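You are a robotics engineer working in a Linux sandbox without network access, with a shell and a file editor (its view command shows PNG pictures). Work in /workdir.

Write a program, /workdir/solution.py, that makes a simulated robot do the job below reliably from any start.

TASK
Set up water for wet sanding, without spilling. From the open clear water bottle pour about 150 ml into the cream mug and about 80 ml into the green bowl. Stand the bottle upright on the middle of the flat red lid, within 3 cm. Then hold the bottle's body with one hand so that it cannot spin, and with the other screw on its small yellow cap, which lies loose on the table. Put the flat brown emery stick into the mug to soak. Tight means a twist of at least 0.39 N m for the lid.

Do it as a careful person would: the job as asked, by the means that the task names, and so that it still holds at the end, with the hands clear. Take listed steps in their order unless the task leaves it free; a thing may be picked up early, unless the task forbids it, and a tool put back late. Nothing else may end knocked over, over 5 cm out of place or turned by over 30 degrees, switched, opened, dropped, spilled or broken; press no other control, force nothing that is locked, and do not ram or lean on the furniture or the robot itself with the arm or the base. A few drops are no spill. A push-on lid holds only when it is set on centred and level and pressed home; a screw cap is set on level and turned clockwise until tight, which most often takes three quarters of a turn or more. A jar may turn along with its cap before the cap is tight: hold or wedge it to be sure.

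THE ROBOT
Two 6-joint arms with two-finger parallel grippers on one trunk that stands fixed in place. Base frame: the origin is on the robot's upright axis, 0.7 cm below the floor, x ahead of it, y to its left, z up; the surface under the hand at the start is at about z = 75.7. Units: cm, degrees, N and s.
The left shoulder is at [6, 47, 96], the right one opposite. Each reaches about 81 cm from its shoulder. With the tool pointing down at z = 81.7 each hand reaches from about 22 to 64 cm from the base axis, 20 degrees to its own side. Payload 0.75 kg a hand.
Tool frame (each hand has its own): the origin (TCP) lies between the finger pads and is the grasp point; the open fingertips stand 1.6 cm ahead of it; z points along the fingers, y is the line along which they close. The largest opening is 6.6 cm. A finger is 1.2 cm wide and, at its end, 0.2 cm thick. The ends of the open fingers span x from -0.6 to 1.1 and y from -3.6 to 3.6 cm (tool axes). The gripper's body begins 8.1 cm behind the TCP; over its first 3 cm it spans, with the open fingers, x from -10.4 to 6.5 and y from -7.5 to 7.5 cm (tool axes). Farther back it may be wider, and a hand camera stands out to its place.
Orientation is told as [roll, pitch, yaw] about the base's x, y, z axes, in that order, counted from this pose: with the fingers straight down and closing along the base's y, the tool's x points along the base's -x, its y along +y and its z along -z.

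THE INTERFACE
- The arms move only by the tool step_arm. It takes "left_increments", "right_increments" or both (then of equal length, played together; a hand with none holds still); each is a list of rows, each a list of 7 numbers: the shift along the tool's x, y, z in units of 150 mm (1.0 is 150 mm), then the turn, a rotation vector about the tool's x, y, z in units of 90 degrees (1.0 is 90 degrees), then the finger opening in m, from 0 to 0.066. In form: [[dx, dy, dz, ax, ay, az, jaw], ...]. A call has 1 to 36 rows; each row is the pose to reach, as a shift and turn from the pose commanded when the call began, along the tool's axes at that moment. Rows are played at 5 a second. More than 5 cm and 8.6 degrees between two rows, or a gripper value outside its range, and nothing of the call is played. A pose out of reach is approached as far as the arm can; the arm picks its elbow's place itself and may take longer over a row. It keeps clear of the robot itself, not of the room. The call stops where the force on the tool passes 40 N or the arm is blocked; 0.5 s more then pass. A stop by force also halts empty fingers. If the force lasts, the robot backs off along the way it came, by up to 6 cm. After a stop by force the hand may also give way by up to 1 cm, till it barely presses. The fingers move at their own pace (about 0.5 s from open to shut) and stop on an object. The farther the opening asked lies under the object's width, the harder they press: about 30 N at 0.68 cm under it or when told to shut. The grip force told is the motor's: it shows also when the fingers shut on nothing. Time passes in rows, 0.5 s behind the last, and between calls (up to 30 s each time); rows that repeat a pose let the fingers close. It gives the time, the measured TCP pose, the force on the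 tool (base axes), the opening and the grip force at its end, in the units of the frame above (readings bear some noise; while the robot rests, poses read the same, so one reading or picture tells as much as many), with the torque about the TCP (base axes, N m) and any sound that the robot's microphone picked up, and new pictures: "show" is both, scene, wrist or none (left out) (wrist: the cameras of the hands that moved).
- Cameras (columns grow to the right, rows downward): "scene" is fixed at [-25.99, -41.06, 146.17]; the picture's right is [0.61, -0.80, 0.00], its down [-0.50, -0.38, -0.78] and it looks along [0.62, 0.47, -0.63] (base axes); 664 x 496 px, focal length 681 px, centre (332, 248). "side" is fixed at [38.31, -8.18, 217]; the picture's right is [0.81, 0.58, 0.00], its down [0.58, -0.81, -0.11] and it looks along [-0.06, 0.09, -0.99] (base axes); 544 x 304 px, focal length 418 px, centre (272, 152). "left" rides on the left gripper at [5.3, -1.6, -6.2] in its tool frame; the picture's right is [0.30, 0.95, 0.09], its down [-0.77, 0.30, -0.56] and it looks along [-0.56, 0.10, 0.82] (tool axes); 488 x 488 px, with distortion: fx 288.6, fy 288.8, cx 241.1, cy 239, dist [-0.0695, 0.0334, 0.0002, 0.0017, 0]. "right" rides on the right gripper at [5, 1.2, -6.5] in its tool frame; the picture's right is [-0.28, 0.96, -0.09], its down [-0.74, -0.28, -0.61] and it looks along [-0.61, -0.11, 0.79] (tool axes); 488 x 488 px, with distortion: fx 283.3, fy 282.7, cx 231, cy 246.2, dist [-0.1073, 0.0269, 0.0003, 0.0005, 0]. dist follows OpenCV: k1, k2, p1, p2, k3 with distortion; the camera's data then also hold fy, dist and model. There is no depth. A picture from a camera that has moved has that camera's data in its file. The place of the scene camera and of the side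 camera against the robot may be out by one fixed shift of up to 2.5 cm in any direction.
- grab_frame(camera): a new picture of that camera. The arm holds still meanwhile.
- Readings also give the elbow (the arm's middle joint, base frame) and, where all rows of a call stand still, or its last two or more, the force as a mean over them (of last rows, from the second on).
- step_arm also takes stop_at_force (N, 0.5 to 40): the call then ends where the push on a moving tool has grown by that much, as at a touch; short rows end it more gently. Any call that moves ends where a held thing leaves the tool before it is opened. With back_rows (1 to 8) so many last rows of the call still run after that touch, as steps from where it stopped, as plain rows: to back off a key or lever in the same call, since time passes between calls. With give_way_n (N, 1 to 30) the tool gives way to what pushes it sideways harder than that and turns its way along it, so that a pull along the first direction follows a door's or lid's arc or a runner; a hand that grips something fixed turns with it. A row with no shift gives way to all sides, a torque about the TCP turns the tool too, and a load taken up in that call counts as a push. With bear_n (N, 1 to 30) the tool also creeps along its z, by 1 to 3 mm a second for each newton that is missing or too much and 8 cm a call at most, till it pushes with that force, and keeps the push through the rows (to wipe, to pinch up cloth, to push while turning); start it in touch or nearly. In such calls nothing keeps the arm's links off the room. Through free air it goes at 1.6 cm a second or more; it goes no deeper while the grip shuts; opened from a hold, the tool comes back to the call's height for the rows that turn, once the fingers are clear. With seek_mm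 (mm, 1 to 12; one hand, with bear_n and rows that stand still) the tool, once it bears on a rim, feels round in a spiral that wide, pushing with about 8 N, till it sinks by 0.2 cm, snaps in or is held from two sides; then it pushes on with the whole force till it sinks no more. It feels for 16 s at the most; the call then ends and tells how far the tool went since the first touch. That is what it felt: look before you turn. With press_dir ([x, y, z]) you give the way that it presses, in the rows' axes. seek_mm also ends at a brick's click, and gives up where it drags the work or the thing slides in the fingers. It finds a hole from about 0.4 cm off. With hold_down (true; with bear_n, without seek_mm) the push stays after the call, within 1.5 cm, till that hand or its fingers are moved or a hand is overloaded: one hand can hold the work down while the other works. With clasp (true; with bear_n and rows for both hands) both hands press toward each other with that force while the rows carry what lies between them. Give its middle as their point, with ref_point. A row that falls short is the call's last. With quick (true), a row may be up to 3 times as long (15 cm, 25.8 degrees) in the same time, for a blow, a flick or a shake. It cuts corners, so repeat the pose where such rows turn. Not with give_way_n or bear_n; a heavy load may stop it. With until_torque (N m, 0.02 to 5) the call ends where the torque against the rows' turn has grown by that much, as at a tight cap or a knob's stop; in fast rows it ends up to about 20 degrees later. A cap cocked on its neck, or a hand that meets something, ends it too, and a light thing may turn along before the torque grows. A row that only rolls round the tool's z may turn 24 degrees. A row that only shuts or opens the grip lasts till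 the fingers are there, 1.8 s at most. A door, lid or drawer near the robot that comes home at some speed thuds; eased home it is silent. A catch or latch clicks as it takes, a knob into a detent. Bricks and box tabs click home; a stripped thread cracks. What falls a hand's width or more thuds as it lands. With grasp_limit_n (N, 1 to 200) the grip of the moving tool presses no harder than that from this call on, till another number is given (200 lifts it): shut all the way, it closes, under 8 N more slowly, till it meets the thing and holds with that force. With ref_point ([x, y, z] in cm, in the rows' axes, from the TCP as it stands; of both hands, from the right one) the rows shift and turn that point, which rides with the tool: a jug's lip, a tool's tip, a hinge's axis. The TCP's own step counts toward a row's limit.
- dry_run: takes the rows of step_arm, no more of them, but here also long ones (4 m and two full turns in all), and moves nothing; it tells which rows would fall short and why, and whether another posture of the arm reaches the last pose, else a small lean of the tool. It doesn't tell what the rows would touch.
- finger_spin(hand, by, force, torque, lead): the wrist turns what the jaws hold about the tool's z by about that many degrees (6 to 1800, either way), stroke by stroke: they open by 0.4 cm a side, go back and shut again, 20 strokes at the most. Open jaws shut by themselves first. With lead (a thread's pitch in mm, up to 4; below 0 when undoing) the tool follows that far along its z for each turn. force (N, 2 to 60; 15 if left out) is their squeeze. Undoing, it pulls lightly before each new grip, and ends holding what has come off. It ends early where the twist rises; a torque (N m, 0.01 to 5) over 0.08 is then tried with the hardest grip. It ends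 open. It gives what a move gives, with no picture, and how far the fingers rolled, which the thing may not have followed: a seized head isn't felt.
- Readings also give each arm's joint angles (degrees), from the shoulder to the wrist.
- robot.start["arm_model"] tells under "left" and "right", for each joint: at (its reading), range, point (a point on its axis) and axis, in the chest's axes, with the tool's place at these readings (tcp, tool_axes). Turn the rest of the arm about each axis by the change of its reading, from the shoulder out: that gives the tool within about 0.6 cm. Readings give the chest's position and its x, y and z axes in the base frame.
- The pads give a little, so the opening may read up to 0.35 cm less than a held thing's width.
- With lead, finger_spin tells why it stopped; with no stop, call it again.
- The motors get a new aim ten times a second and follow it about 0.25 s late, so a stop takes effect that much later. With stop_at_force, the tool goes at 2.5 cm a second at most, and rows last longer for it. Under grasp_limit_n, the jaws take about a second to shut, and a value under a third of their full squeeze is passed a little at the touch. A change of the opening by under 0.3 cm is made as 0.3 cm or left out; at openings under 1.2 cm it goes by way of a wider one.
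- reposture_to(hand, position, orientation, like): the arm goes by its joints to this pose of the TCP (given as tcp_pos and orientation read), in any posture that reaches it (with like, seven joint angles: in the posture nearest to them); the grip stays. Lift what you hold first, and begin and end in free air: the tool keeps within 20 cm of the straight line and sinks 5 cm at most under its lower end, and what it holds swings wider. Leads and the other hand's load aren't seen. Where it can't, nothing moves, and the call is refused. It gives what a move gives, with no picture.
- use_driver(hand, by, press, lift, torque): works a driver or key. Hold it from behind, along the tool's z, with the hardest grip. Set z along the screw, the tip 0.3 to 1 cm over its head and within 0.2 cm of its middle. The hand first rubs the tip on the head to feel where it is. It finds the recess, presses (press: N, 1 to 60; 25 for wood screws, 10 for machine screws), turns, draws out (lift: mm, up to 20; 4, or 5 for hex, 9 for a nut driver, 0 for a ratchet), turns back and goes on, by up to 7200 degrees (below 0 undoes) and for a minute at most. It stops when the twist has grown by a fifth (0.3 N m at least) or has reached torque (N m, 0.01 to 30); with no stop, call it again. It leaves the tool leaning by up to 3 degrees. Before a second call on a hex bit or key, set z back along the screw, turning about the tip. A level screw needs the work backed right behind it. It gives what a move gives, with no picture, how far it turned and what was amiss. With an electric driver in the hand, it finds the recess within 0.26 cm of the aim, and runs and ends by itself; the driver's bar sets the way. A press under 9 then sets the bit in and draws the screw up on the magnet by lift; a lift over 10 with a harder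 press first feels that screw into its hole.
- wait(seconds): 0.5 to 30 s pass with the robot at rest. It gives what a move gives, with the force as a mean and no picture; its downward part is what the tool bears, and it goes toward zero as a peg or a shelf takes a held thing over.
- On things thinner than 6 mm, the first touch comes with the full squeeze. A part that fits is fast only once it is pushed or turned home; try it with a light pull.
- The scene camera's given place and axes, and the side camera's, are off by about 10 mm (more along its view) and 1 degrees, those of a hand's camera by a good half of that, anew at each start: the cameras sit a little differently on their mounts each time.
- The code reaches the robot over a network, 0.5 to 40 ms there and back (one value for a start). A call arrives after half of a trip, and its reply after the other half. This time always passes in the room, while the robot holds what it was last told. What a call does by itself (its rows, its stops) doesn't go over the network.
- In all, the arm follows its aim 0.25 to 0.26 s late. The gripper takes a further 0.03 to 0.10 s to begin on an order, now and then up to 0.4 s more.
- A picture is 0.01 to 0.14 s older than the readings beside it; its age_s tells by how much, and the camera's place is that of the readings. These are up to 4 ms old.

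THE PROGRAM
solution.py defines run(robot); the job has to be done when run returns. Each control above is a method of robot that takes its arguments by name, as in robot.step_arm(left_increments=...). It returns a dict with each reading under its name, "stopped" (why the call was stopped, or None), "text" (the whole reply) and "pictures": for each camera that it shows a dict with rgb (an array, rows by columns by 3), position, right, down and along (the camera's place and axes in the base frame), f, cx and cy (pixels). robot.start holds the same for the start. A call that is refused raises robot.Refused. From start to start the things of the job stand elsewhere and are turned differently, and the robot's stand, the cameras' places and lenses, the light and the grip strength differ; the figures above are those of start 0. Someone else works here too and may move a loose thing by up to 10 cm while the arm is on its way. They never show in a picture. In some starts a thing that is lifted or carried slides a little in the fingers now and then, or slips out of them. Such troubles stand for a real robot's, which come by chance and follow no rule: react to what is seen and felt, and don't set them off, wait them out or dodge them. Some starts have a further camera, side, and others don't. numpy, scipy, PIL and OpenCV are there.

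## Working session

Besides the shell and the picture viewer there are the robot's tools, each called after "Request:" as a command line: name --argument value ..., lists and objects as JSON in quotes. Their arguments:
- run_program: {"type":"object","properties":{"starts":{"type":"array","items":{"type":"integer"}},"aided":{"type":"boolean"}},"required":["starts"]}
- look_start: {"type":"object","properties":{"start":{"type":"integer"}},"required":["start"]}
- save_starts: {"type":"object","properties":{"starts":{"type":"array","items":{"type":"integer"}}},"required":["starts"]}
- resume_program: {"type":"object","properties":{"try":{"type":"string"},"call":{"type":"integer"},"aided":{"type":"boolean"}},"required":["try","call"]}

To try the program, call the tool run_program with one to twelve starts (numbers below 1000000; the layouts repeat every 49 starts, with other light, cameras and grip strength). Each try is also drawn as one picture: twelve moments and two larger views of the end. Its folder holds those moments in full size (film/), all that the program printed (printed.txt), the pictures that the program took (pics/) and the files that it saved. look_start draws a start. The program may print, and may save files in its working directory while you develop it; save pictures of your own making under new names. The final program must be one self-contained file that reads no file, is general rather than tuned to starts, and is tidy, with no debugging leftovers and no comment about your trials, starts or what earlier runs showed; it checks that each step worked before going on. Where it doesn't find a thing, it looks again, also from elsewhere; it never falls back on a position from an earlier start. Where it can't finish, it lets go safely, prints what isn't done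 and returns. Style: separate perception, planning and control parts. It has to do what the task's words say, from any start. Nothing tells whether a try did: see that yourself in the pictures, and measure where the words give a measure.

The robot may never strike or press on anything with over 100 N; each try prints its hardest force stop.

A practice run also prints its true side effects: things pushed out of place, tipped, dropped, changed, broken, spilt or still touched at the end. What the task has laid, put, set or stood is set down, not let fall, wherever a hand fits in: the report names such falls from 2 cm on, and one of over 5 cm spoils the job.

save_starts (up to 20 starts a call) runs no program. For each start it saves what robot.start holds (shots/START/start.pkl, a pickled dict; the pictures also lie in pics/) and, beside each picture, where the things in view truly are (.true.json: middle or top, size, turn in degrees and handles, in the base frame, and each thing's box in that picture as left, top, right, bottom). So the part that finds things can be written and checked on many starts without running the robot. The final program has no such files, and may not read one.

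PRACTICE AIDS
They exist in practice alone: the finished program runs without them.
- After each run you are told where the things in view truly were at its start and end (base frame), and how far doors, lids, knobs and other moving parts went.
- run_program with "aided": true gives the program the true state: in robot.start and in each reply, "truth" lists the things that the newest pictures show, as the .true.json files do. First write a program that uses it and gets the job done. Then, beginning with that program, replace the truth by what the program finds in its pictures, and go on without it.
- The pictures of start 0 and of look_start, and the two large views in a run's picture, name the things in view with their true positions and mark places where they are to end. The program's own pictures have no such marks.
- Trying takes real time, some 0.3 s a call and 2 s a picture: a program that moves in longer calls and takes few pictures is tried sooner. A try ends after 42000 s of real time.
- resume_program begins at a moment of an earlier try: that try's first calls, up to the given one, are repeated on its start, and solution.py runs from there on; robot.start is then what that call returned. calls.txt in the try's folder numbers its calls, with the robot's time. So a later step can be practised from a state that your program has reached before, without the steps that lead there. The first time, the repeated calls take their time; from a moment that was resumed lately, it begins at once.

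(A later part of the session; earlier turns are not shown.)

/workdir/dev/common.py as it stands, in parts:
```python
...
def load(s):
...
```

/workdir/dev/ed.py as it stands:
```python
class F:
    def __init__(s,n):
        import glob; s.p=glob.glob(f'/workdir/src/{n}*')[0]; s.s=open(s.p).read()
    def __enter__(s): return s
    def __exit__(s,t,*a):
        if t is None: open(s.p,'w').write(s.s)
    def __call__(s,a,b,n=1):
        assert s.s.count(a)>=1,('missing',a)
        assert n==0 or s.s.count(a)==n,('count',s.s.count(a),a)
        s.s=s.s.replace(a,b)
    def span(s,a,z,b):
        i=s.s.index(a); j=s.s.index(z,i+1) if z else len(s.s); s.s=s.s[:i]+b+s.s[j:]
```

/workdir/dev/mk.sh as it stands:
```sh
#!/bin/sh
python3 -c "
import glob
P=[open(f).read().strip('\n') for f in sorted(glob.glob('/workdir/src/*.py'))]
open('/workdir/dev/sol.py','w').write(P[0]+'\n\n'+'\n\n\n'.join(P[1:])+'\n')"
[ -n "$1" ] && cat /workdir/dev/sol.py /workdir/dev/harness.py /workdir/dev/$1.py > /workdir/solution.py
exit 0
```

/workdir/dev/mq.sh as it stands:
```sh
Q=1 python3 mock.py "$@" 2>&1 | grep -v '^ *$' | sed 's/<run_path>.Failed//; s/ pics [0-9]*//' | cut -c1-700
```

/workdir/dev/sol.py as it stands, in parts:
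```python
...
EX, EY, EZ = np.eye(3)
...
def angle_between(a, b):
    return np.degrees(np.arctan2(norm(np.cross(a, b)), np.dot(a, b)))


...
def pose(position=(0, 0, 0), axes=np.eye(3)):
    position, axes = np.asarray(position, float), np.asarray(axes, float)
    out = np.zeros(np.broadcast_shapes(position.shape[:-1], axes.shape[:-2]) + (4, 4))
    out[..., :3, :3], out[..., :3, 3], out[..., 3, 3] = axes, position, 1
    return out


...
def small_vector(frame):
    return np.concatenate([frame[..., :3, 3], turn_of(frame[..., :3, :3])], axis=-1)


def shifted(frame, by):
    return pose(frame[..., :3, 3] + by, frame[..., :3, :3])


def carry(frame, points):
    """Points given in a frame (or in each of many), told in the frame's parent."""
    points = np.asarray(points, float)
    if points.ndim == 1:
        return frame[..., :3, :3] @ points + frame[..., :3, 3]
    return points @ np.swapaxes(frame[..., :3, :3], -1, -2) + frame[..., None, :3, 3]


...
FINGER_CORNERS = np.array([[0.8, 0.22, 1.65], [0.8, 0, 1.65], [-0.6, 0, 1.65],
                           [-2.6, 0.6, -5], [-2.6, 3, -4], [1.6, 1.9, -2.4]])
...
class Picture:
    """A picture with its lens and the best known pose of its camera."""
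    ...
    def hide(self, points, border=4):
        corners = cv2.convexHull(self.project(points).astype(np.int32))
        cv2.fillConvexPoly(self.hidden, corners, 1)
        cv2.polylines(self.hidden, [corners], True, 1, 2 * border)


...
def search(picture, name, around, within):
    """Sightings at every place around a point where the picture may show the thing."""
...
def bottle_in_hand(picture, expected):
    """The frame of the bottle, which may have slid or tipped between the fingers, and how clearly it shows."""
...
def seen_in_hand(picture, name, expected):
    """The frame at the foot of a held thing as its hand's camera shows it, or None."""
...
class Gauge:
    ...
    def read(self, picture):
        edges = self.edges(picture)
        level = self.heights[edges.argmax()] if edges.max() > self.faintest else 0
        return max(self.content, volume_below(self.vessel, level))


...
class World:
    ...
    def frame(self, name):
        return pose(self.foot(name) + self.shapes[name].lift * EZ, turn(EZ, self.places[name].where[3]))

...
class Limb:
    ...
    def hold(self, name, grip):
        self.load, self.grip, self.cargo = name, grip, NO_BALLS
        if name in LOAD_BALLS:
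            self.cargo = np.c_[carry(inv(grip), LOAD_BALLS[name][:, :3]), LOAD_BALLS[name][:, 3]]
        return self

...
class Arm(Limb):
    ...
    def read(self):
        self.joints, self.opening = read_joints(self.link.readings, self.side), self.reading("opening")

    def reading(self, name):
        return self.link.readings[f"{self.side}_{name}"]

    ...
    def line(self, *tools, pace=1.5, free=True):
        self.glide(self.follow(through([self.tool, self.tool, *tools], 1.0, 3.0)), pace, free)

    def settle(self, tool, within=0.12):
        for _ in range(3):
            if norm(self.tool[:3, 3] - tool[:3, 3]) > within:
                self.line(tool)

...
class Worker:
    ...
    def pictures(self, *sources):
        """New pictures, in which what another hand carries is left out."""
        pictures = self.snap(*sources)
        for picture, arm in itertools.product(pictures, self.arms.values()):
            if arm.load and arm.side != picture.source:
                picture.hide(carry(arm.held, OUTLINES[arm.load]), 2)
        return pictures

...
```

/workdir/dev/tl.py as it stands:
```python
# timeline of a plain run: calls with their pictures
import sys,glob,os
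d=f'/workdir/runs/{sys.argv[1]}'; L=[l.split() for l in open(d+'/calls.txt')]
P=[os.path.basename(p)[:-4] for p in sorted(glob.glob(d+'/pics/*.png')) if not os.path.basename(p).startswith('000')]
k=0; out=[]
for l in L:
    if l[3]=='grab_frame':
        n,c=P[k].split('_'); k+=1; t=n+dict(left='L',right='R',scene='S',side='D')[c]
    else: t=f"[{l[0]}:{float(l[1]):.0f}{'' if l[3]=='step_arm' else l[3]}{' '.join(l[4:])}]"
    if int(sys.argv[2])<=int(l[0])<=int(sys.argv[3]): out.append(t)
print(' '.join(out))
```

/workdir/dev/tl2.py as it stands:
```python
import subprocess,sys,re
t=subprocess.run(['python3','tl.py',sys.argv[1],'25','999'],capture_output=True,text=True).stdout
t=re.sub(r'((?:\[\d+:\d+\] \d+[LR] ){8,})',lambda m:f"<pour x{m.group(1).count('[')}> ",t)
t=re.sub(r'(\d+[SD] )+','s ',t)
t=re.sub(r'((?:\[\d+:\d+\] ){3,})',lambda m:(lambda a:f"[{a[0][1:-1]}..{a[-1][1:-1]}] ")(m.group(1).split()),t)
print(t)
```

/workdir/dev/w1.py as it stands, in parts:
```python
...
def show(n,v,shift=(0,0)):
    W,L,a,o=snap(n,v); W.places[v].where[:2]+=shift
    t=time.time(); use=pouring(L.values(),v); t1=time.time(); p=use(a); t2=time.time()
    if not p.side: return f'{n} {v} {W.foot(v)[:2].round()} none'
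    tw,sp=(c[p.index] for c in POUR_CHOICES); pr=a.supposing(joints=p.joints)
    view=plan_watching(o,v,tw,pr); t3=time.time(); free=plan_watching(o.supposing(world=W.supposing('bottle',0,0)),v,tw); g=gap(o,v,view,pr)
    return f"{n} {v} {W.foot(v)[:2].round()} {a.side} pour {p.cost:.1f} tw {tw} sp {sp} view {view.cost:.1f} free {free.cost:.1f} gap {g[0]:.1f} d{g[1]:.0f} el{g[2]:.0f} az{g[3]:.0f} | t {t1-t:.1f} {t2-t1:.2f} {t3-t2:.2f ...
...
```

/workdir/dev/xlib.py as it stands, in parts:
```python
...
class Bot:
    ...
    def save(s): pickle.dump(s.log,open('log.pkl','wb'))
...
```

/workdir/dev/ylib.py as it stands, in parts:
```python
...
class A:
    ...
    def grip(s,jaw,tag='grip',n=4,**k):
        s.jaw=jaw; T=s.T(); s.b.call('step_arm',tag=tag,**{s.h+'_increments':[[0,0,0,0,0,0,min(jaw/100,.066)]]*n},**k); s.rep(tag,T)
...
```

```bash
cd /workdir/dev; cat > x2.py <<'E'
import pickle,numpy as np,sys
import sol as S
from sol import *
np.set_printoptions(suppress=True,precision=1,linewidth=200)
D=pickle.load(open('/tmp/inhand.pkl','rb'))
def pic(d):
    p=Picture(d['side'],d['data'],d['rd'],d['cloth']); p.frame=d['frame']
    for sign in (1,-1): p.hide(carry(d['tool'],(FINGER_CORNERS+EY*p.jaw/2)*[1,sign,1]))
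    return p
def err(d,frame):
    ex=d['tool']@inv(d['first'])
    return ex[:3,:3].T@(carry(frame,10.65*EZ)-d['true']['centre']), angle_between(frame[:3,2],EZ)-d['true']['tilt']
if __name__=='__main__':
  for d in D:
    p=pic(d); ex=d['tool']@inv(d['first'])
    f,c=bottle_in_hand(p,ex)
    e=[err(d,x) for x in (ex,d['tool']@inv(d['grip']),f)]
    print(d['run'],d['i'],d['side'][0],' | '.join(f'{a} {b:.0f}' for a,b in e),f'{c:.2f}',small_vector(inv(ex@pose(10*EZ))@f@pose(10*EZ)))
E
python3 x2.py
```

```text
017_start52 39 l [-0.8 -0.3 -0.1] 0 | [-0.8 -0.1  0. ] 0 | [-1.1 -0.2 -0.3] 1 0.41 [-0.2  0.1 -0.2  1.4 -1.1  0. ]
017_start52 81 l [-0.8 -0.2 -0.1] 0 | [-0.8 -0.   0.2] 0 | [-1.  -0.1 -0.4] 1 0.37 [-0.2  0.1 -0.2  0.7 -0.   0. ]
017_start52 103 r [ 0.5 -0.1  0.8] -0 | [ 0.9 -0.2  1. ] -0 | [ 0.9 -0.2  1. ] -0 0.47 [ 0.3 -0.1  0.3 -0.3 -0.  -0. ]
017_start52 139 r [ 0.5 -0.1  0.6] -0 | [ 0.6 -0.2  0.6] -1 | [ 0.8 -0.2  0.8] -0 0.47 [ 0.3 -0.1  0.2 -0.2 -0.   0. ]
017_start52 144 r [ 0.7 -0.1  0.3] 0 | [ 0.6 -0.2  0.2] -0 | [ 1.  -0.2  0.5] 0 0.44 [ 0.3 -0.1  0.3  0.  -0.   0. ]
017_start62 39 l [ 0.2 -0.2  0.2] 1 | [0.4 0.  0.6] 0 | [0.5 0.1 0.7] -0 0.57 [ 0.3  0.2  0.4 -0.7 -1.9 -0. ]
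017_start62 81 l [ 0.1 -0.2  0.1] 1 | [0.4 0.  0.4] 1 | [0.5 0.1 0.6] -1 0.54 [ 0.4  0.3  0.5 -1.5 -4.  -0. ]
017_start62 107 r [-0.2  0.2  0.1] -0 | [-0.2  0.   0.1] 0 | [-0.2  0.   0.1] 0 0.70 [-0.  -0.2  0.  -0.5  0.5  0. ]
017_start62 143 r [-0.2  0.2  0.1] -0 | [-0.2  0.   0.1] 0 | [-0.2  0.   0.1] 0 0.72 [-0.  -0.2  0.  -0.4  0.5  0. ]
017_start62 148 r [0.1 0.1 0.1] -0 | [ 0.1 -0.1  0.1] 0 | [ 0.1 -0.1  0.3] 2 0.63 [ 0.  -0.2  0.1  0.6 -2.6 -0. ]
017_start68 40 l [-0.1 -0.1 -0.1] 0 | [-0.   0.   0.1] 0 | [-0.   0.   0.1] 0 0.48 [ 0.1  0.1  0.3  0.1 -1.3 -0. ]
017_start68 48 l [-0.1 -0.1 -0.1] 0 | [-0.1  0.   0.1] 1 | [-0.   0.1  0.2] -1 0.48 [ 0.1  0.1  0.3 -0.9 -2.9 -0. ]
017_start68 90 l [-0.1 -0.1 -0.1] -0 | [-0.   0.   0.1] 0 | [-0.   0.1  0.3] -2 0.48 [ 0.1  0.2  0.4 -1.6 -3.3  0. ]
017_start68 95 l [-0.1 -0.2  0.1] 0 | [-0.  -0.2  0.3] 1 | [-0.  -0.2  0.3] 1 0.53 [ 0.   0.1  0.2  0.2  1.2 -0. ]
017_start68 131 l [-0.  -0.2  0.2] 0 | [-0.  -0.2  0.3] 1 | [ 0.  -0.2  0.4] -0 0.53 [ 0.   0.1  0.3  0.2 -2.  -0. ]
017_start68 136 l [-0.1  0.  -0. ] -0 | [-0.1  0.   0.1] -1 | [-0.   0.1  0.3] 1 0.40 [ 0.1  0.1  0.3 -2.1 -0.8 -0. ]
017_start77 39 l [0.3 0.2 0.6] 2 | [0.5 0.3 0.5] 0 | [0.5 0.3 0.5] 0 0.67 [ 0.3  0.1 -0.1 -0.  -4.4 -0. ]
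017_start77 82 l [0.3 0.2 0.9] 3 | [0.6 0.3 0.5] -0 | [0.6 0.2 0.4] 1 0.63 [ 0.4  0.1 -0.5 -0.  -6.  -0. ]
017_start77 106 r [-0.6 -0.1 -0.3] 1 | [-0.4 -0.3 -0.4] 2 | [-0.4 -0.3 -0.4] 1 0.43 [ 0.1 -0.2 -0.1 -0.6  1.1 -0. ]
017_start77 142 r [-0.6 -0.2 -0.3] 1 | [-0.5 -0.4 -0.4] 2 | [-0.5 -0.4 -0.4] 2 0.41 [ 0.1 -0.2 -0.1 -1.2  1.3  0. ]
017_start77 147 r [-0.2  0.5  0. ] -1 | [-0.1  0.3 -0.1] 0 | [-0.1  0.3 -0.2] 1 0.39 [ 0.1 -0.2 -0.2 -0.1  3.8  0. ]
018_start51 66 r [-0.1  0.2  0.2] -0 | [0.2 0.1 0.2] 1 | [0.1 0.1 0.2] 1 0.65 [ 0.2 -0.1  0.  -0.8  0.4 -0. ]
018_start51 175 l [-0.2 -0.2  0. ] 0 | [-0.1 -0.1  0.1] -0 | [-0.1 -0.1  0.1] -0 0.65 [ 0.1  0.2  0.1 -0.3  0.1 -0. ]
018_start51 245 l [ 0.1 -0.2  0.1] 0 | [ 0.2 -0.   0.2] 0 | [ 0.2 -0.   0.2] 0 0.62 [ 0.1  0.2  0.1 -0.3  0.1 -0. ]
018_start58 66 r [ 0.4 -0.4 -0.3] -0 | [ 0.6 -0.7 -0. ] 0 | [ 0.7 -0.7  0.3] -1 0.48 [ 0.4 -0.3  0.6 -0.8 -4.8 -0. ]
018_start58 175 l [-0.2  0.   0. ] -0 | [0.1 0.2 0.1] 1 | [0.1 0.2 0.2] 1 0.67 [ 0.3  0.2  0.1  1.   0.4 -0. ]
018_start58 245 l [-0.3  0.3  0.2] 1 | [-0.1  0.5  0.3] 1 | [-0.   0.5  0.4] 3 0.63 [ 0.3  0.2  0.2 -0.  -2.2  0. ]
018_start64 89 r [ 0.3 -0.3  0.1] 0 | [ 0.5 -0.4 -0. ] 1 | [ 0.5 -0.4 -0. ] 1 0.69 [ 0.2 -0.1 -0.1 -0.6  1.1 -0. ]
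018_start64 285 r [ 0.3 -0.3  0.3] 0 | [ 0.5 -0.4  0.2] 1 | [ 0.5 -0.4  0.2] 2 0.59 [ 0.2 -0.1 -0.2 -0.8  1.   0. ]
018_start64 357 r [ 0.4 -0.2  0.3] -1 | [ 0.7 -0.4  0.2] -1 | [ 0.6 -0.3  0.2] 0 0.59 [ 0.2 -0.1 -0.1 -1.4 -0.8 -0. ]
018_start95 64 r [ 0.3 -0.5 -0.2] 0 | [ 0.6 -0.8  0. ] 2 | [ 0.6 -0.8  0. ] 2 0.74 [ 0.3 -0.3  0.2 -1.3  0.1  0. ]
018_start95 179 l [-0.2  0.2 -0. ] -0 | [0.1 0.3 0. ] 0 | [0.1 0.3 0. ] 1 0.80 [ 0.3  0.2  0.   0.9  0.4 -0. ]
018_start95 247 l [-0.2  0.2  0.1] -0 | [0.  0.4 0.2] 0 | [0.  0.4 0.2] 0 0.74 [ 0.3  0.2  0.   0.4 -0.3  0. ]
028_start1 40 l [-0.5  0.7  0.2] -1 | [-0.1  0.9  0.4] 1 | [-0.1  0.8  0.3] 1 0.74 [ 0.4  0.1  0.2  1.1 -1.   0. ]
028_start2 40 r [-0.1  0.   2.2] 0 | [ 0.2 -0.1 -0. ] 2 | [ 0.2 -0.1 -0. ] 2 0.53 [ 0.3 -0.1 -2.3 -0.9 -1.3 -0. ]
028_start2 49 r [-0.1 -0.   2.3] -0 | [ 0.2 -0.1  0. ] -2 | [ 0.2 -0.1  0. ] -2 0.53 [ 0.3 -0.1 -2.3 -0.9 -1.4  0. ]
028_start4 38 l [0.5 0.5 0.1] 0 | [0.7 0.8 0.1] 1 | [0.7 0.7 0.1] 1 0.63 [ 0.2  0.2  0.1  0.2 -0.3 -0. ]
028_start6 39 l [-0.  -0.5  0. ] -0 | [ 0.3 -0.2  0.3] -0 | [ 0.3 -0.2  0.3] -0 0.72 [ 0.3  0.3  0.2  0.3 -0.2  0. ]
029_start16 38 l [-0.2 -0.   0.1] 0 | [-0.2  0.1 -0.3] 2 | [-0.3  0.1 -0.3] 1 0.46 [-0.1  0.1 -0.4  1.   1.1  0. ]
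029_start3 38 r [0.1 0.  0.1] -1 | [ 0.3 -0.1  0.3] 2 | [ 0.3 -0.1  0.3] 2 0.65 [ 0.3 -0.1  0.2 -0.1 -2.7  0. ]
029_start5 38 r [0.6 0.4 0.1] -1 | [0.9 0.3 0.3] 3 | [1.  0.3 0.2] 0 0.55 [ 0.4 -0.1  0.1  0.9  1.5  0. ]
029_start6 39 l [-0.3 -0.5 -0.1] -0 | [ 0.4 -0.1  0.3] 1 | [ 0.4 -0.1  0.3] 1 0.67 [ 0.6  0.4  0.4  0.8 -1.1 -0. ]
037_start442 39 l [-0.4  0.4 -0.4] 0 | [-0.3  0.7 -0.2] 0 | [-0.3  0.7 -0.1] -2 0.57 [ 0.1  0.2  0.2 -1.9 -1.   0. ]
037_start442 153 r [ 0.3 -0.7 -0.3] -1 | [ 0.8 -0.7  0.3] -0 | [ 0.8 -0.7  0.3] -0 0.60 [ 0.5 -0.1  0.6 -2.1 -4.4 -0. ]
037_start442 227 r [-0.2 -0.7  0.2] 3 | [ 0.2 -0.8  0.7] 1 | [ 0.2 -0.8  0.5] -0 0.62 [ 0.4 -0.1  0.4 -0.4 -3.7  0. ]
037_start446 40 l [ 0.4  0.3 -0.4] -1 | [ 0.6  0.4 -0.3] 0 | [ 0.5  0.4 -0.3] 1 0.65 [ 0.2  0.1  0.   1.5 -1.4  0. ]
037_start446 155 r [ 0.8 -0.5  0.1] -0 | [ 1.  -0.6  0.3] 0 | [ 1.1 -0.6  0.3] 0 0.73 [ 0.2 -0.1  0.2 -0.6  0.4  0. ]
037_start446 219 r [ 0.8 -0.2  0.1] -0 | [ 1.  -0.4  0.3] -1 | [ 1.  -0.4  0.3] -0 0.57 [ 0.2 -0.2  0.2 -0.2 -0.7 -0. ]
037_start458 38 l [ 0.  -0.1  0.3] 0 | [0.  0.  0.3] 1 | [0.  0.  0.3] 1 0.31 [0.  0.2 0.  0.3 2.2 0. ]
037_start458 172 r [ 0.3 -0.2  2.3] 1 | [ 0.9 -0.3 -0. ] 1 | [ 0.5 -0.4 -0.3] 2 0.32 [ 0.1 -0.2 -2.5  0.4  1.9  0. ]
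037_start458 181 r [ 0.3 -0.1  2.2] 1 | [ 1.4 -0.3  0.2] 0 | [ 0.9 -0.3 -0.1] 1 0.34 [ 0.6 -0.2 -2.3  0.4  0.2 -0. ]
037_start458 247 r [ 0.7 -0.1  2.6] -3 | [ 2.9 -0.1  1. ] -0 | [ 1.1 -0.1 -0.1] -0 0.25 [ 0.4  0.1 -2.7  0.   2.4  0. ]
037_start458 276 r [ 1.  -0.1  0.2] -4 | [ 0.  -0.3  0.4] -2 | [ 0.  -0.3  0.5] -1 0.27 [-1.  -0.2  0.3 -0.2 -3.   0. ]
```

```bash
cd /workdir; python3 - <<'E'
import glob,re
for f in sorted(glob.glob('runs/0[23]*/printed.txt')):
    T=open(f).read().split('\n')
    if int(f[5:8])<28: continue
    out=[]
    for i,l in enumerate(T):
        m=re.search(r'reach\((\w+), (cap|stick), Plan\([\d.]+ \w+ #(\d+).*(-> True|RAISED)',l)
        if not m: continue
        seq=[]; j=i-1
        while ' line(' in T[j] or 'STOP' in T[j] or 'TEXT' in T[j]:
            mm=re.search(r'line\(\[(.*?)\]\) -> None err=\[(.*?)\].*F=\[(.*?)\] jaw=\S+ (\S+)',T[j])
            if mm: seq.append((mm[1],float(mm[2].split()[2]),float(mm[3].split(',')[2]),mm[4]))
            j-=1
        seq=[s for s in seq if s[0]==seq[0][0]][::-1]
        out.append(f'{m[2]}#{m[3]} '+' '.join(f'({s[1]:.2f},{s[2]:.0f},{s[3]})' for s in seq)+('!' if m[4]=='RAISED' else ''))
    if out: print(f[5:18],' ; '.join(out))
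E
```

```text
028_start1/pr cap#4 (0.11,6,0.0) ; cap#3 (0.00,4,0.0)
028_start2/pr cap#4 (-0.01,6,0.0) ; cap#3 (-0.06,4,0.0) (0.08,2,0.0)
028_start4/pr cap#4 (0.09,5,0.1) ; cap#3 (0.09,5,0.1)
028_start6/pr cap#4 (-0.03,4,0.1) ; cap#4 (0.24,5,0.0) (-0.10,4,0.0) (-0.21,-8,0.0) (-0.11,-7,0.1) ; cap#5 (-0.02,8,0.1) (-0.05,6,0.0)
029_start16/p cap#5 (0.06,9,0.2)
029_start3/pr cap#4 (0.04,7,0.1)
029_start5/pr cap#5 (0.20,6,0.0) (0.01,6,0.0) ; cap#5 (0.06,6,0.1)
029_start6/pr cap#5 (-0.03,10,0.5) (0.04,6,0.0)
030_start159/ cap#4 (0.08,7,0.3) ; cap#4 (0.09,6,0.0) ; stick#4 (0.25,9,0.4) (0.20,10,3.1) (0.20,12,2.6) (0.20,16,1.9)
030_start192/ cap#4 (0.04,7,0.3) ; cap#4 (0.07,7,0.0) ; stick#5 (0.13,5,0.1)
030_start193/ stick#21 (0.05,6,0.1) ; cap#4 (0.06,5,0.1) ; stick#2 (0.21,13,0.1) (0.22,19,0.0) (0.20,21,0.1) (0.22,24,0.1)
030_start201/ cap#5 (0.18,7,0.1) (0.11,6,0.3) ; stick#2 (0.20,15,1.7) (0.17,18,3.2) (0.16,19,2.5) (0.19,23,0.1) ; stick#4 (0.03,6,0.2)
030_start202/ cap#5 (0.07,7,0.1) ; stick#3 (0.13,5,0.1)
030_start207/ cap#4 (0.22,5,0.1) (-0.00,6,0.5) ; cap#4 (0.08,9,0.3) ; stick#3 (-0.01,8,0.1)
030_start217/ cap#4 (0.04,10,0.5) ; stick#20 (-0.00,5,0.0) ; stick#2 (0.72,6,0.0) (0.20,4,0.0) (0.16,6,0.5)
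030_start219/ cap#4 (0.11,6,0.1) ; cap#4 (0.10,7,0.0) ; stick#5 (0.05,6,0.0)
031_start294/ cap#5 (0.12,6,0.1) ; stick#16 (0.21,14,0.1) (0.20,14,0.0) (0.17,12,0.1) (0.17,15,0.1) ; stick#5 (-0.06,5,0.1)
031_start295/ cap#4 (0.02,8,0.0) ; stick#19 (-0.01,9,0.1)
031_start297/ cap#4 (0.02,8,0.0) ; stick#8 (0.12,6,0.1)
031_start298/ cap#5 (0.14,8,0.0) ; stick#23 (0.31,9,1.0) (0.28,12,0.8) (0.26,11,0.0) (0.24,12,0.2) ; stick#5 (-0.04,4,0.1)
031_start301/ cap#4 (0.04,5,0.0) (0.00,-6,0.2) ; stick#3 (-0.07,5,0.1)
031_start307/ cap#5 (0.09,8,0.1) ; stick#2 (0.05,6,0.6)
031_start308/ cap#3 (-0.04,7,0.1) ; stick#8 (0.17,6,0.1) (0.01,5,0.1) ; stick#3 (0.12,5,0.1) ; stick#3 (-0.02,6,0.0) ; stick#3 (-0.02,6,0.1)
031_start309/ cap#4 (0.15,6,0.0) (-0.00,4,0.1) ; cap#5 (0.09,7,0.1) ; stick#8 (0.00,6,0.1)
031_start310/ cap#5 (0.18,8,0.1) (0.15,8,0.3) (0.09,8,0.1) ; stick#21 (0.08,6,0.1) ; stick#14 (0.21,7,0.1) (0.22,6,0.2) (0.19,9,0.0) (0.14,10,0.0)
031_start312/ cap#4 (0.09,7,0.5) ; stick#5 (0.09,7,0.1) ; stick#3 (-0.07,8,0.0)
031_start314/ cap#5 (0.09,6,0.2) ; stick#21 (0.11,7,0.0) ; stick#3 (0.67,10,0.1) (0.56,12,0.5) (0.62,12,1.5) (0.64,13,2.1) ; stick#3 (0.16,6,0.1) (-0.20,4,0.0) (-0.15,5,0.0)
031_start316/ cap#5 (0.15,7,0.0) (0.09,5,0.1) (0.09,4,1.6) (0.09,5,1.9) ; stick#8 (0.10,6,0.1)
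037_start442/ cap#4 (0.04,8,0.1) ; stick#9 (-0.00,6,0.1)
037_start446/ cap#5 (0.05,8,0.7) ; stick#2 (0.21,19,2.4) (0.23,22,3.4) (0.22,31,3.7)! ; stick#2 (0.29,13,0.1) (0.30,22,2.4) (0.30,31,4.0)! ; stick#2 (0.27,20,2.6) (0.25,21,0.6) (0.29,30,0.0)! ; stick#2 (0.30,21,2.7) (0.34,30,3.9)! ; stick#2 (0.34,25,2.3)!
037_start458/ cap#4 (0.03,7,0.5) ; stick#11 (0.08,8,0.0) ; stick#4 (0.22,5,0.1) (-0.04,8,0.0)
```

```bash
cd /workdir; python3 - <<'E'
import glob,re
for f in sorted(glob.glob('runs/0[23]*/printed.txt')):
    T=open(f).read().split('\n')
    if int(f[5:8])<28: continue
    out=[]
    for i,l in enumerate(T):
        m=re.search(r'reach\((\w+), (bottle), Plan\([\d.]+ \w+ #(\d+).*, (\S+)\) (-> True|RAISED)',l)
        m2=re.search(r'\]\s+let_go\(\w+\)$',l)
        if not m and not m2: continue
        seq=[]; j=i-1
        while ' line(' in T[j] or 'STOP' in T[j] or 'TEXT' in T[j]:
            mm=re.search(r'line\(\[(.*?)\]\) -> None err=\[(.*?)\].*F=\[(.*?)\] jaw=(\S+) (\S+)',T[j])
            if mm: seq.append((mm[1],float(mm[2].split()[2]),float(mm[3].split(',')[2]),mm[4]))
            j-=1
        if m: seq=[s for s in seq if s[0]==seq[0][0]]
        if not seq: continue
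        out.append((f'R{m[4][:1]}' if m else f'S{seq[0][3][:1]}')+''.join(f'({s[1]:.1f},{s[2]:.0f})' for s in seq[::-1]))
    if out: print(f[5:17],' '.join(out))
E
python3 dev/tl.py 036_start442 215 275; grep -n -i "stop" runs/036_start442/calls.txt | head
```

```text
028_start1/p R6(-0.0,8) S5(0.1,4)(0.0,1)(-0.0,2)(1.0,11) S3(0.0,4)(0.2,7)
028_start2/p R6(0.3,6)(0.0,5) S5(-0.1,3)(0.9,9) S3(-0.0,4)(0.0,4)(0.5,9)
028_start4/p R6(0.0,7) S5(0.1,0)(-0.0,-17)(0.9,10) S3(-0.1,3)(-0.0,3)(0.4,6)
028_start6/p R6(0.1,8) S5(0.3,3)(-0.1,0)(1.1,9) S3(0.2,5)(0.1,3)(0.2,8) S3(0.2,5)(0.1,2)(0.3,6)
029_start16/ R6(-0.1,7) S5(0.0,4)(-0.1,-17)(0.6,6)
029_start3/p R6(-0.1,7) S5(0.0,3)(0.1,-14)(1.1,14)
029_start5/p R6(0.0,8) S5(-0.0,0)(1.1,11) S3(0.0,6)(0.2,7)
029_start6/p R6(-0.1,7) S5(0.1,4)(0.1,-16)(1.1,10)
030_start159 S3(-0.0,6)(0.3,10) R6(0.0,7) S5(-0.1,6)(-0.0,-14)(1.0,14) R6(0.3,6)(-0.0,4) R4(0.1,7)(-0.0,5) S4(0.0,6)(1.3,18)
030_start192 S3(-0.0,5)(0.1,8) R6(0.3,6)(-0.1,4) S5(0.1,6)(0.9,9) R6(0.0,8) S5(-0.1,4)(0.7,11) R6(-0.0,8) R4(0.1,7)
030_start193 S1(0.0,6)(0.1,11) R6(0.1,7) S5(0.2,7)(0.0,6)(1.0,9) R6(0.1,7) S5(0.2,6)(-0.1,3)(0.9,14) R6(-0.0,8) R4(0.0,6)
030_start201 R6(0.1,7) S5(0.1,6)(0.9,7) R6(0.1,7) S5(-0.0,6)(-0.0,6)(0.9,10) R6(0.1,8) R4(0.1,6) S1(-0.0,5)(0.4,6)
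030_start202 R6(0.1,8) S5(0.2,6)(0.1,5)(1.1,11) R6(0.0,8) S5(0.1,6)(1.1,17) R6(-0.1,6) R4(-0.1,2)
030_start207 S3(0.0,6)(0.2,10) R6(-0.0,7) S5(0.0,7)(0.7,10) R6(0.2,6)(-0.0,8) R4(0.0,6)
030_start217 R6(0.1,8) S5(0.0,7)(1.2,8) R6(0.0,6) S5(0.1,6)(0.9,12) R6(0.1,7) R4(0.1,5)(0.1,5)(-0.3,6)(-0.3,-6) S1(-0.0,4)(0.2,4)
030_start219 S3(0.1,7)(0.1,10) R6(0.0,8) S5(0.1,7)(1.0,17) R6(0.2,8)(-0.1,-10) R4(0.1,6)(-0.2,-1)(-0.1,-4)
031_start294 R6(-0.0,6)(-0.0,6) S5(0.3,4)(0.1,4)(0.9,11) R6(0.0,6) S5(-0.2,5)(-0.1,-11)(1.0,15) R6(0.1,8)(0.0,4)(0.0,6) R4(0.2,7)(-0.0,-4) R6(0.0,7) S5(-0.0,5)(1.2,17) S1(-0.1,4)(-0.1,6)
031_start295 R6(-0.0,7) S5(0.0,6)(0.2,-14)(0.1,4)(0.9,11) R6(0.1,8)(0.1,5) S5(-0.4,5)(0.2,-10)(-0.1,4)(1.0,15) R6(0.1,8) R4(0.2,8)
031_start297 R6(0.0,7) S5(0.1,4)(0.7,8) R6(0.1,8) S5(0.1,3)(0.8,12) R6(0.1,8)(-0.1,8)(-0.1,8) R4(0.1,6)
031_start298 R6(0.0,8) S5(0.2,6)(0.0,5)(1.0,9) R6(0.1,8) S5(0.0,5)(0.7,10) R6(0.1,8) R4(0.1,8) S1(-0.0,4)(0.1,7)
031_start301 R6(0.3,6)(0.1,6) S5(-0.0,6)(0.8,9) R6(-0.0,7) S5(0.1,4)(0.9,11) R6(0.2,6)(0.1,6) R4(0.1,2)
031_start307 R6(-0.0,8) S5(-0.0,6)(1.1,11) R6(0.2,8)(-0.1,3) S5(0.1,6)(0.9,12) R6(0.0,7) R4(-0.1,2)
031_start308 R6(0.2,6)(0.0,4)(-0.1,-9) S5(-0.1,4)(0.8,11) R6(-0.0,7) R4(-0.0,7) S1(0.1,6)(0.0,6)
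031_start309 S3(0.1,6)(0.2,10) R6(0.1,6) S5(-0.1,4)(0.8,9) R6(0.1,7) S5(0.1,5)(1.1,14) R6(0.1,8)(-0.1,3) R4(0.2,2)(0.2,-7)(0.0,-6)
031_start310 R6(0.2,6)(0.0,5) S5(0.1,6)(0.8,8) R6(0.1,9) S5(-0.0,6)(1.0,11) R6(0.1,9)(0.0,8) R4(0.2,4)(0.1,5) S1(0.1,6)(0.3,12)
031_start312 R6(0.0,7) S5(0.0,6)(1.0,11) R6(0.1,7) S5(-0.0,6)(-0.2,-14)(0.3,-10)(0.0,4)(0.8,10) R6(0.1,7) R4(0.2,6)(-0.2,-9)
031_start314 R6(0.1,6) S5(0.2,7)(0.1,4)(1.3,12) R6(0.2,7)(0.2,6)(-0.2,4) S5(-0.2,4)(0.1,-9)(0.7,12) R6(0.2,7)(-0.0,4) R4(0.2,7)(0.1,7) S1(0.0,4)(0.2,7)
031_start316 R6(0.2,8) S5(-0.0,3)(0.8,9) R6(0.1,8) R4(-0.2,-2)(-0.1,-1)
037_start442 R6(-0.0,6) S5(0.2,6)(0.1,5)(0.9,12) R6(-0.1,8)(0.1,7) S5(-0.3,3)(0.1,-9)(1.3,17) R6(0.0,7) R4(0.1,8)
037_start446 R6(0.1,7) S5(-0.0,5)(0.9,10) R6(0.1,7)(0.1,6) S5(-0.1,6)(1.0,12) R6(0.1,7) R4(0.1,8)
037_start458 R6(0.1,8) S5(0.3,7)(0.1,1)(0.9,11) R6(0.2,7)(-0.2,-10) S5(0.0,5)(1.6,17) R6(0.3,7)(0.1,7) S5(0.0,6)(1.1,11) R6(0.2,8)(0.1,4) R4(-0.1,-3)(-0.0,-8) S1(0.2,4)(0.0,4)(0.2,6)
240S 241D [217:277] [218:279] [219:281] [220:283] [221:284] [222:285] [223:288] [224:290] [225:294] [226:296] 253R 254S 255D [230:300] [231:302] [232:307] [233:311] 260L 261S 262D [237:314] 264L [239:316] [240:318] [241:320] [242:323] [243:328] [244:332] 272L 273S 274D [248:340] [249:342] 277L 278R [252:344] [253:347] 281L 282R [256:349] [257:352] 286L 287R [260:353] [261:355] [262:357] 291L 292R [265:362] [266:363] [267:368] 296L 297S 298D [271:371] 300L [273:372] [274:376] [275:378]
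```

```bash
cd /workdir; python3 dev/tl.py 036_start442 195 232; sed -n 215,228p runs/036_start442/calls.txt; cat runs/036_start442/printed.txt; python3 - <<'E'
from PIL import Image
import glob
d='/workdir/runs/036_start442/pics/'
fs=sorted(glob.glob(d+'*.png'))
fs=[f for f in fs if 230<int(f.split('/')[-1][:3])<256 and ('left' in f or 'right' in f or 'scene' in f)]
print(fs)
im=Image.new('RGB',(400*4,800))
for i,f in enumerate(fs[-8:]): im.paste(Image.open(f).resize((400,400)),(400*(i%4),400*(i//4)))
im.save('/tmp/a.png')
E
```

```text
[195:249] 220L [197:250] 222L [199:251] 224L [201:252] 226L [203:254] [204:257wait] 229L 230L 231L [208:262] [209:268] 235R 236S 237D [213:273] 239L 240S 241D [217:277] [218:279] [219:281] [220:283] [221:284] [222:285] [223:288] [224:290] [225:294] [226:296] 253R 254S 255D [230:300] [231:302] [232:307]
215 272.7 s grab_frame
216 272.7 s grab_frame
217 276.7 s step_arm
218 278.7 s step_arm
219 281.2 s step_arm
220 282.6 s step_arm
221 283.9 s step_arm
222 285.2 s step_arm
223 288.1 s step_arm
224 289.5 s step_arm
225 293.6 s step_arm
226 295.7 s step_arm
227 295.8 s grab_frame
228 295.8 s grab_frame
Done: about 145 ml in the mug and 85 ml in the bowl.
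['/workdir/runs/036_start442/pics/231_left.png', '/workdir/runs/036_start442/pics/235_right.png', '/workdir/runs/036_start442/pics/236_scene.png', '/workdir/runs/036_start442/pics/239_left.png', '/workdir/runs/036_start442/pics/240_scene.png', '/workdir/runs/036_start442/pics/253_right.png', '/workdir/runs/036_start442/pics/254_scene.png']
```

View /tmp/a.png

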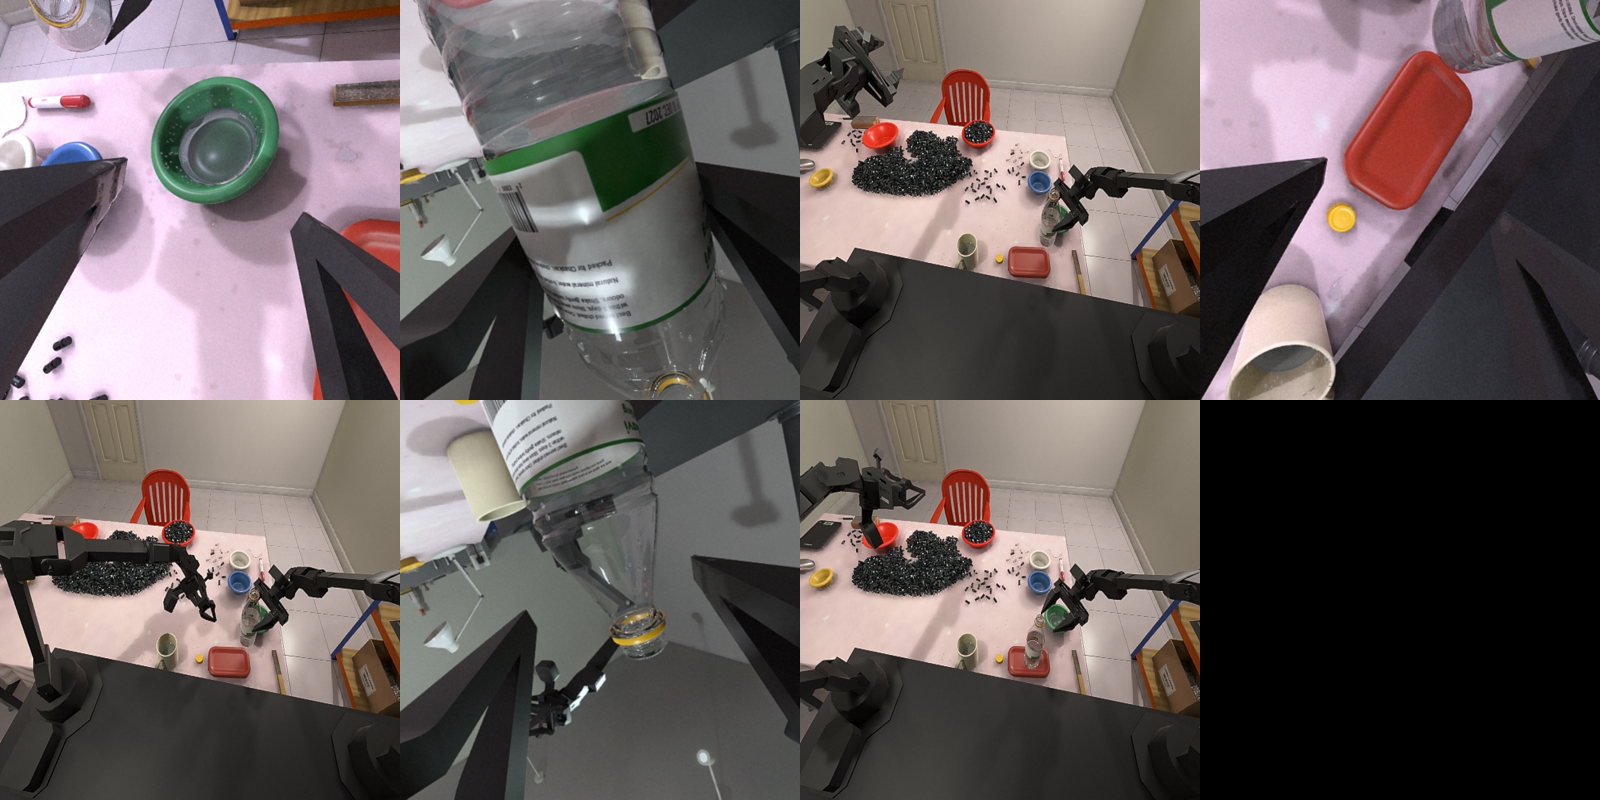

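```bash
cd /workdir; python3 - <<'E'
import re,numpy as np
T=open('runs/037_start442/printed.txt').read().split('\n')
R=[]
for l in T:
    m=re.search(r'F=\[(.*?)\]',l)
    if m: R.append((np.linalg.norm(np.array(m[1].split(','),float)),l[:200]))
for r in sorted(R)[-8:]: print(round(r[0]),r[1])
E
python3 dev/tl2.py 036_start442 | cut -c1-2500; echo; python3 dev/tl2.py 037_start442 | cut -c1-2500
```

```text
21 [292 t=388]   r line([ 29.2  -6.5 101.4]) -> None err=[0.01 0.02 0.02] [-0.1  0.1 -0. ] q=[ 60.  20.  72.  -1.  87. -33.] F=[-10.0, -17.0, -8.1] jaw=4.51 0.1 
21 [353 t=494]  r line([ 26.3  20.7 100.8]) -> None err=[ 0.12 -0.02 -0.32] [-0.4 -0.  -0.3] q=[ 71.  43.  78. -18. -34.  11.] F=[5.5, 19.7, -6.1] jaw=1.72 19.2 
22 [37 t=107]     l line([40.6  5.8 91.5]) -> None err=[-0.06  0.11  0.01] [ 0.3 -0.2 -0. ] q=[ 29.  35.  98. -83. -64.  47.] F=[14.7, -8.0, -14.5] jaw=5.6 18.7 
24 [238 t=295]   r line([28.7 -5.8 85.5]) -> None err=[0.07 0.37 1.26] [ 0.9  0.7 -0.8] q=[  38.   37.  101. -106.  -72.   44.] F=[-12.0, -10.9, 17.1] jaw=5.62 17.8 
24 [277 t=364]   l set_jaw(6.60, 1) -> None q=[65. 24. 67.  6. 60. -7.] F=[10.6, -21.3, 4.8] jaw=6.58 0.0 
26 [273 t=358]   l line([ 29.   -5.9 102.6]) -> None err=[ 0.06 -0.02 -0.14] [ 0.2  0.2 -0.2] q=[65. 24. 67.  6. 61. -7.] F=[12.0, -22.0, 5.8] jaw=4.58 0.0 
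27 [264 t=349]  l line([ 29.2  -6.2 101.3], [ 29.2  -6.3 100.6]) -> None err=[0.   0.03 0.19] [-0.1  0.1  0.4] q=[65. 32. 55.  6. 74. -6.] F=[-10.5, 23.1, -8.2] jaw=3.08 21.0 
30 [267 t=350]  l line([ 29.2  -6.2 101.4]) -> None err=[-0.14 -0.2  -0.22] [ 0.2  0.2 -0.2] q=[65. 31. 56.  6. 72. -6.] F=[11.7, -26.4, 7.1] jaw=3.08 21.4 
```

```bash
cd /workdir; cat dev/tl2.py; python3 dev/tl.py 036_start442 262 420; echo; python3 dev/tl.py 036_start442 0 50; echo;  python3 dev/tl.py 036_start442 100 165
```

```text
import subprocess,sys,re
t=subprocess.run(['python3','tl.py',sys.argv[1],'25','999'],capture_output=True,text=True).stdout
t=re.sub(r'((?:\[\d+:\d+\] \d+[LR] ){8,})',lambda m:f"<pour x{m.group(1).count('[')}> ",t)
t=re.sub(r'(\d+[SD] )+','s ',t)
t=re.sub(r'((?:\[\d+:\d+\] ){3,})',lambda m:(lambda a:f"[{a[0][1:-1]}..{a[-1][1:-1]}] ")(m.group(1).split()),t)
print(t)
[262:357] 291L 292R [265:362] [266:363] [267:368] 296L 297S 298D [271:371] 300L [273:372] [274:376] [275:378] [276:380] [277:386] 306R 307S 308D [281:388] 310R [283:390] [284:391] [285:394] [286:396] [287:397] [288:398] [289:400] [290:402] [291:404] [292:405] [293:407] [294:409] [295:410] [296:412] [297:413] [298:415] [299:417] [300:419] [301:420] [302:422] [303:423] [304:424] [305:425] [306:427] [307:429] [308:430] [309:431] [310:432] [311:434] [312:435] [313:439] [314:441] [315:444] [316:446] 347L 348S 349D [320:451] [321:452] [322:458] 353R 354S 355D [326:461] 357R [328:462] [329:464] [330:467] [331:469] [332:475] [333:482] [334:488] [335:490] [336:492] [337:493] [338:495] [339:497] [340:502] 372R 373S 374D [344:505] 376R [346:506] [347:508] [348:511] [349:513] [350:519] [351:525] 383R 384S 385D [355:530] 387L 388S 389D [359:534] [360:535] [361:539] [362:541] [363:543] [364:545] [365:547] 397R [367:552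] [368:556] 400R [370:561]

[1:6] [2:8] 004L [4:14] 007L [6:20] 010L [8:26] [9:31] 014L [11:37] 017L [13:41] [14:45] 021R [16:52] 024R [18:57] [19:62] 028R [21:69] 031R [23:74] 034R [25:78] 036S 037D [28:94] 040L 041S 042D [32:97] 044L [34:98] [35:102] [36:104] [37:105] [38:107] [39:110] [40:114] 054L 055S 056D [44:119] 058R 059S 060D [48:122] [49:123] 063R

[100:148] 117R [102:149] 120R [104:150] 122R [106:151] 124R [108:152] 126R [110:153] 128R [112:154] 130R [114:155] 132R [116:156] 134R [118:158] [119:160wait] 138R 139R 140R [123:169] [124:173] [125:175] [126:178] [127:179] [128:183] [129:185] [130:191] [131:196] 153R 154S 155D [135:200] 157R [137:201] [138:205] [139:207] [140:209] [141:215] 164R 165S 166D [145:222] 168L 169S 170D [149:225] [150:226] 173L 174L 175L 176L 177L [156:229] [157:230] 180L [159:231] 182L [161:232] 184L [163:233] 186L [165:234]
```

```bash
cd /workdir/dev; sed -n '/^class Limb/,/^def /p' ../src/50_room.py | head -70; grep -n "settle(" ../src/*.py; grep -n "wrist_force" mock.py | head
```

```text
class Limb:
    """An arm's shape and state. `grip` is the tool's pose in the frame of the thing held, which is `load`."""

    def __init__(self, side, world):
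        self.side, self.world, self.kinematics = side, world, world.kinematics[side]
        self.joints, self.opening = PARKED, OPEN
        self.hold(None, None)

    def hold(self, name, grip):
        self.load, self.grip, self.cargo = name, grip, NO_BALLS
        if name in LOAD_BALLS:
            self.cargo = np.c_[carry(inv(grip), LOAD_BALLS[name][:, :3]), LOAD_BALLS[name][:, 3]]
        return self

    def supposing(self, **state):
        limb = copy.copy(self)
        vars(limb).update(state)
        return limb

    @property
    def tool(self):
        return self.world.tool(self.side, self.joints)

    @property
    def held(self):
        """The frame at the foot of the thing held."""
        return self.tool @ inv(self.grip)

    @property
    def bend(self):
        return 1 if self.joints[4] > 0 else -1

    def solve(self, tools, bend):
        offsets, base, slack = self.world.arm_errors(self.side)
        return self.kinematics.inverse(inv(base) @ tools @ inv(slack), bend) - offsets

    def balls(self, joints):
        """Centres and radii of the balls that cover the arm, and the tool's pose."""
        offsets, base, slack = self.world.arm_errors(self.side)
        elbow, wrist, tool = self.kinematics.links(joints + offsets)
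        tool = base @ tool @ slack
        finger = FINGER_BALLS + [0, self.opening / 2, 0, 0]
        hand = np.vstack([finger, finger * [1, -1, 1, 1], HAND_BALLS, self.cargo])
        links = [elbow + (end - elbow) * part for end, parts in
                 ((wrist, (0.2, 0.4, 0.6, 0.8)), (self.kinematics.shoulder, (0, 0.22, 0.44))) for part in parts]
        centres = np.concatenate([carry(tool, hand[:, :3]), np.stack(links, axis=-2)], axis=-2)
        return centres, np.r_[hand[:, 3], [3.8] * 4, [4.5] * 3], tool

    def droop(self, joints):
        """Degrees by which the shoulder sags under the arm and its load."""
        _, wrist, tool = self.kinematics.links(joints)
        levers = [norm((point - self.kinematics.shoulder)[..., :2], axis=-1) for point in (wrist, tool[..., :3, 3])]
        return 0.036 * levers[0] + 0.014 * levers[1] * (self.load == "bottle") - 0.3

    def strain(self, joints):
        """How awkward postures are: near a joint's limit, stretched out, folded up or heavy on the shoulder."""
        margin, elbow = self.kinematics.margin(joints), joints[..., 2]
        cost = 2 * ramp(margin, 15, 3) + 9 * ramp(elbow, 75, 25) ** 2 + 2 * ramp(elbow, 145, 165)
        if self.load == "bottle":
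            cost = cost + 15 * ramp(self.droop(joints), 2.1, 2.7) ** 2
        return np.where((margin > 3) & (elbow > 25), cost, np.inf)


class Room:
    """What an arm has to keep clear of: table, bench, things, clutter and, if given, the other arm."""

    def __init__(self, world, ignore=(), other=None):
        self.world = world
        self.blocks = [(world.stand(name), *BLOCKS[name]) for name in world.places if name not in ignore]
        if "bottle" in set(world.places) - set(ignore):
../src/70_arm.py:107:    def settle(self, tool, within=0.12):
../src/80_job.py:132:        arm.settle(near, 0.2)
../src/80_job.py:134:        arm.settle(grip, 0.2)
../src/80_job.py:171:        arm.settle(shifted(plan.tools[2], 1.2 * EZ), 0.2)
../src/90_steps.py:171:        arm.settle(seat, 0.25)
24:            T=s.tool(h); o.update({h+'_tcp_pos':T[:3,3],h+'_orientation':Rotation.from_matrix(T[:3,:3]@TOOL_DOWN).as_euler('xyz',degrees=True),h+'_wrist_force':[0,0,0],h+'_torque':[0,0,0],h+'_opening':s.jaw[h],h+'_finger_force':15*(h in s.held),h+'_joint angles':np.insert(s.q[h],2,0).round(1)})
```

```bash
cd /workdir/dev; python3 - <<'E'
from ed import F
with F('70') as f:
    f('''    def settle(self, tool, within=0.12):
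        for _ in range(3):
''','''    def settle(self, tool, within):
        """Correct what a move has left over, but ease off if the tool has come to bear on something."""
        for _ in range(3):
            if self.reading("wrist_force")[2] > TOUCH_FORCE:
                return self.line(shifted(self.tool, 0.08 * EZ))
''')
    f('''class Stopped(Failed):''','''# An upward force beyond what the joints' friction makes the readings show.
TOUCH_FORCE = 12


class Stopped(Failed):''')
    f("self.link, self.other = link, None","self.link, self.other, self.first_grip = link, None, None")
with F('80') as f:
    f('''            seen = seen_in_hand(pictures[0], arm.load, arm.held)
''','''            expected = arm.tool @ inv(arm.first_grip) if arm.load == "bottle" else arm.held
            seen = seen_in_hand(pictures[0], arm.load, expected)
''')
    f('''        arm.hold(name, shifted(grip, -grip[1, 3] * EY))
''','''        arm.first_grip = shifted(grip, -grip[1, 3] * EY)
        arm.hold(name, arm.first_grip)
''')
E
sh mk.sh; cp sol.py /workdir/solution.py; cp sol.py sol038.py; time SOL=/workdir/dev/sol.py sh mq.sh '[0,5,12,17,30,41]' 3 | cut -c1-220
```

```text
0 sim 497 cpu 27 ml 150/80/0 lid 0.3 slip bottle,moved bowl@279,moved bowl@350,tight,soak 
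5 sim 519 cpu 28 ml 152/80/0 lid 0.2 moved mug@43,moved bowl@117,slip bottle,moved bowl@171,moved bowl@302,tight,soak 
12 sim 497 cpu 27 ml 148/77/0 lid 0.2 slip bottle,slip cap,fall cap 3,moved bowl@271,moved lid@336,tight,moved mug@433,moved mug@441,soak 
17 sim 519 cpu 33 ml 149/78/0 lid 1.5 moved cap@220,slip cap,fall cap 5,moved mug@364,tight,soak 
30 sim 482 cpu 30 ml 149/79/0 lid 0.3 slip bottle,tight,slip stick,fall stick 4,soak 
41 sim 456 cpu 27 ml 151/80/0 lid 0.3 moved stick@97,moved cap@113,tight,soak 
real	1m28.680s
user	2m49.038s
sys	0m1.512s
```

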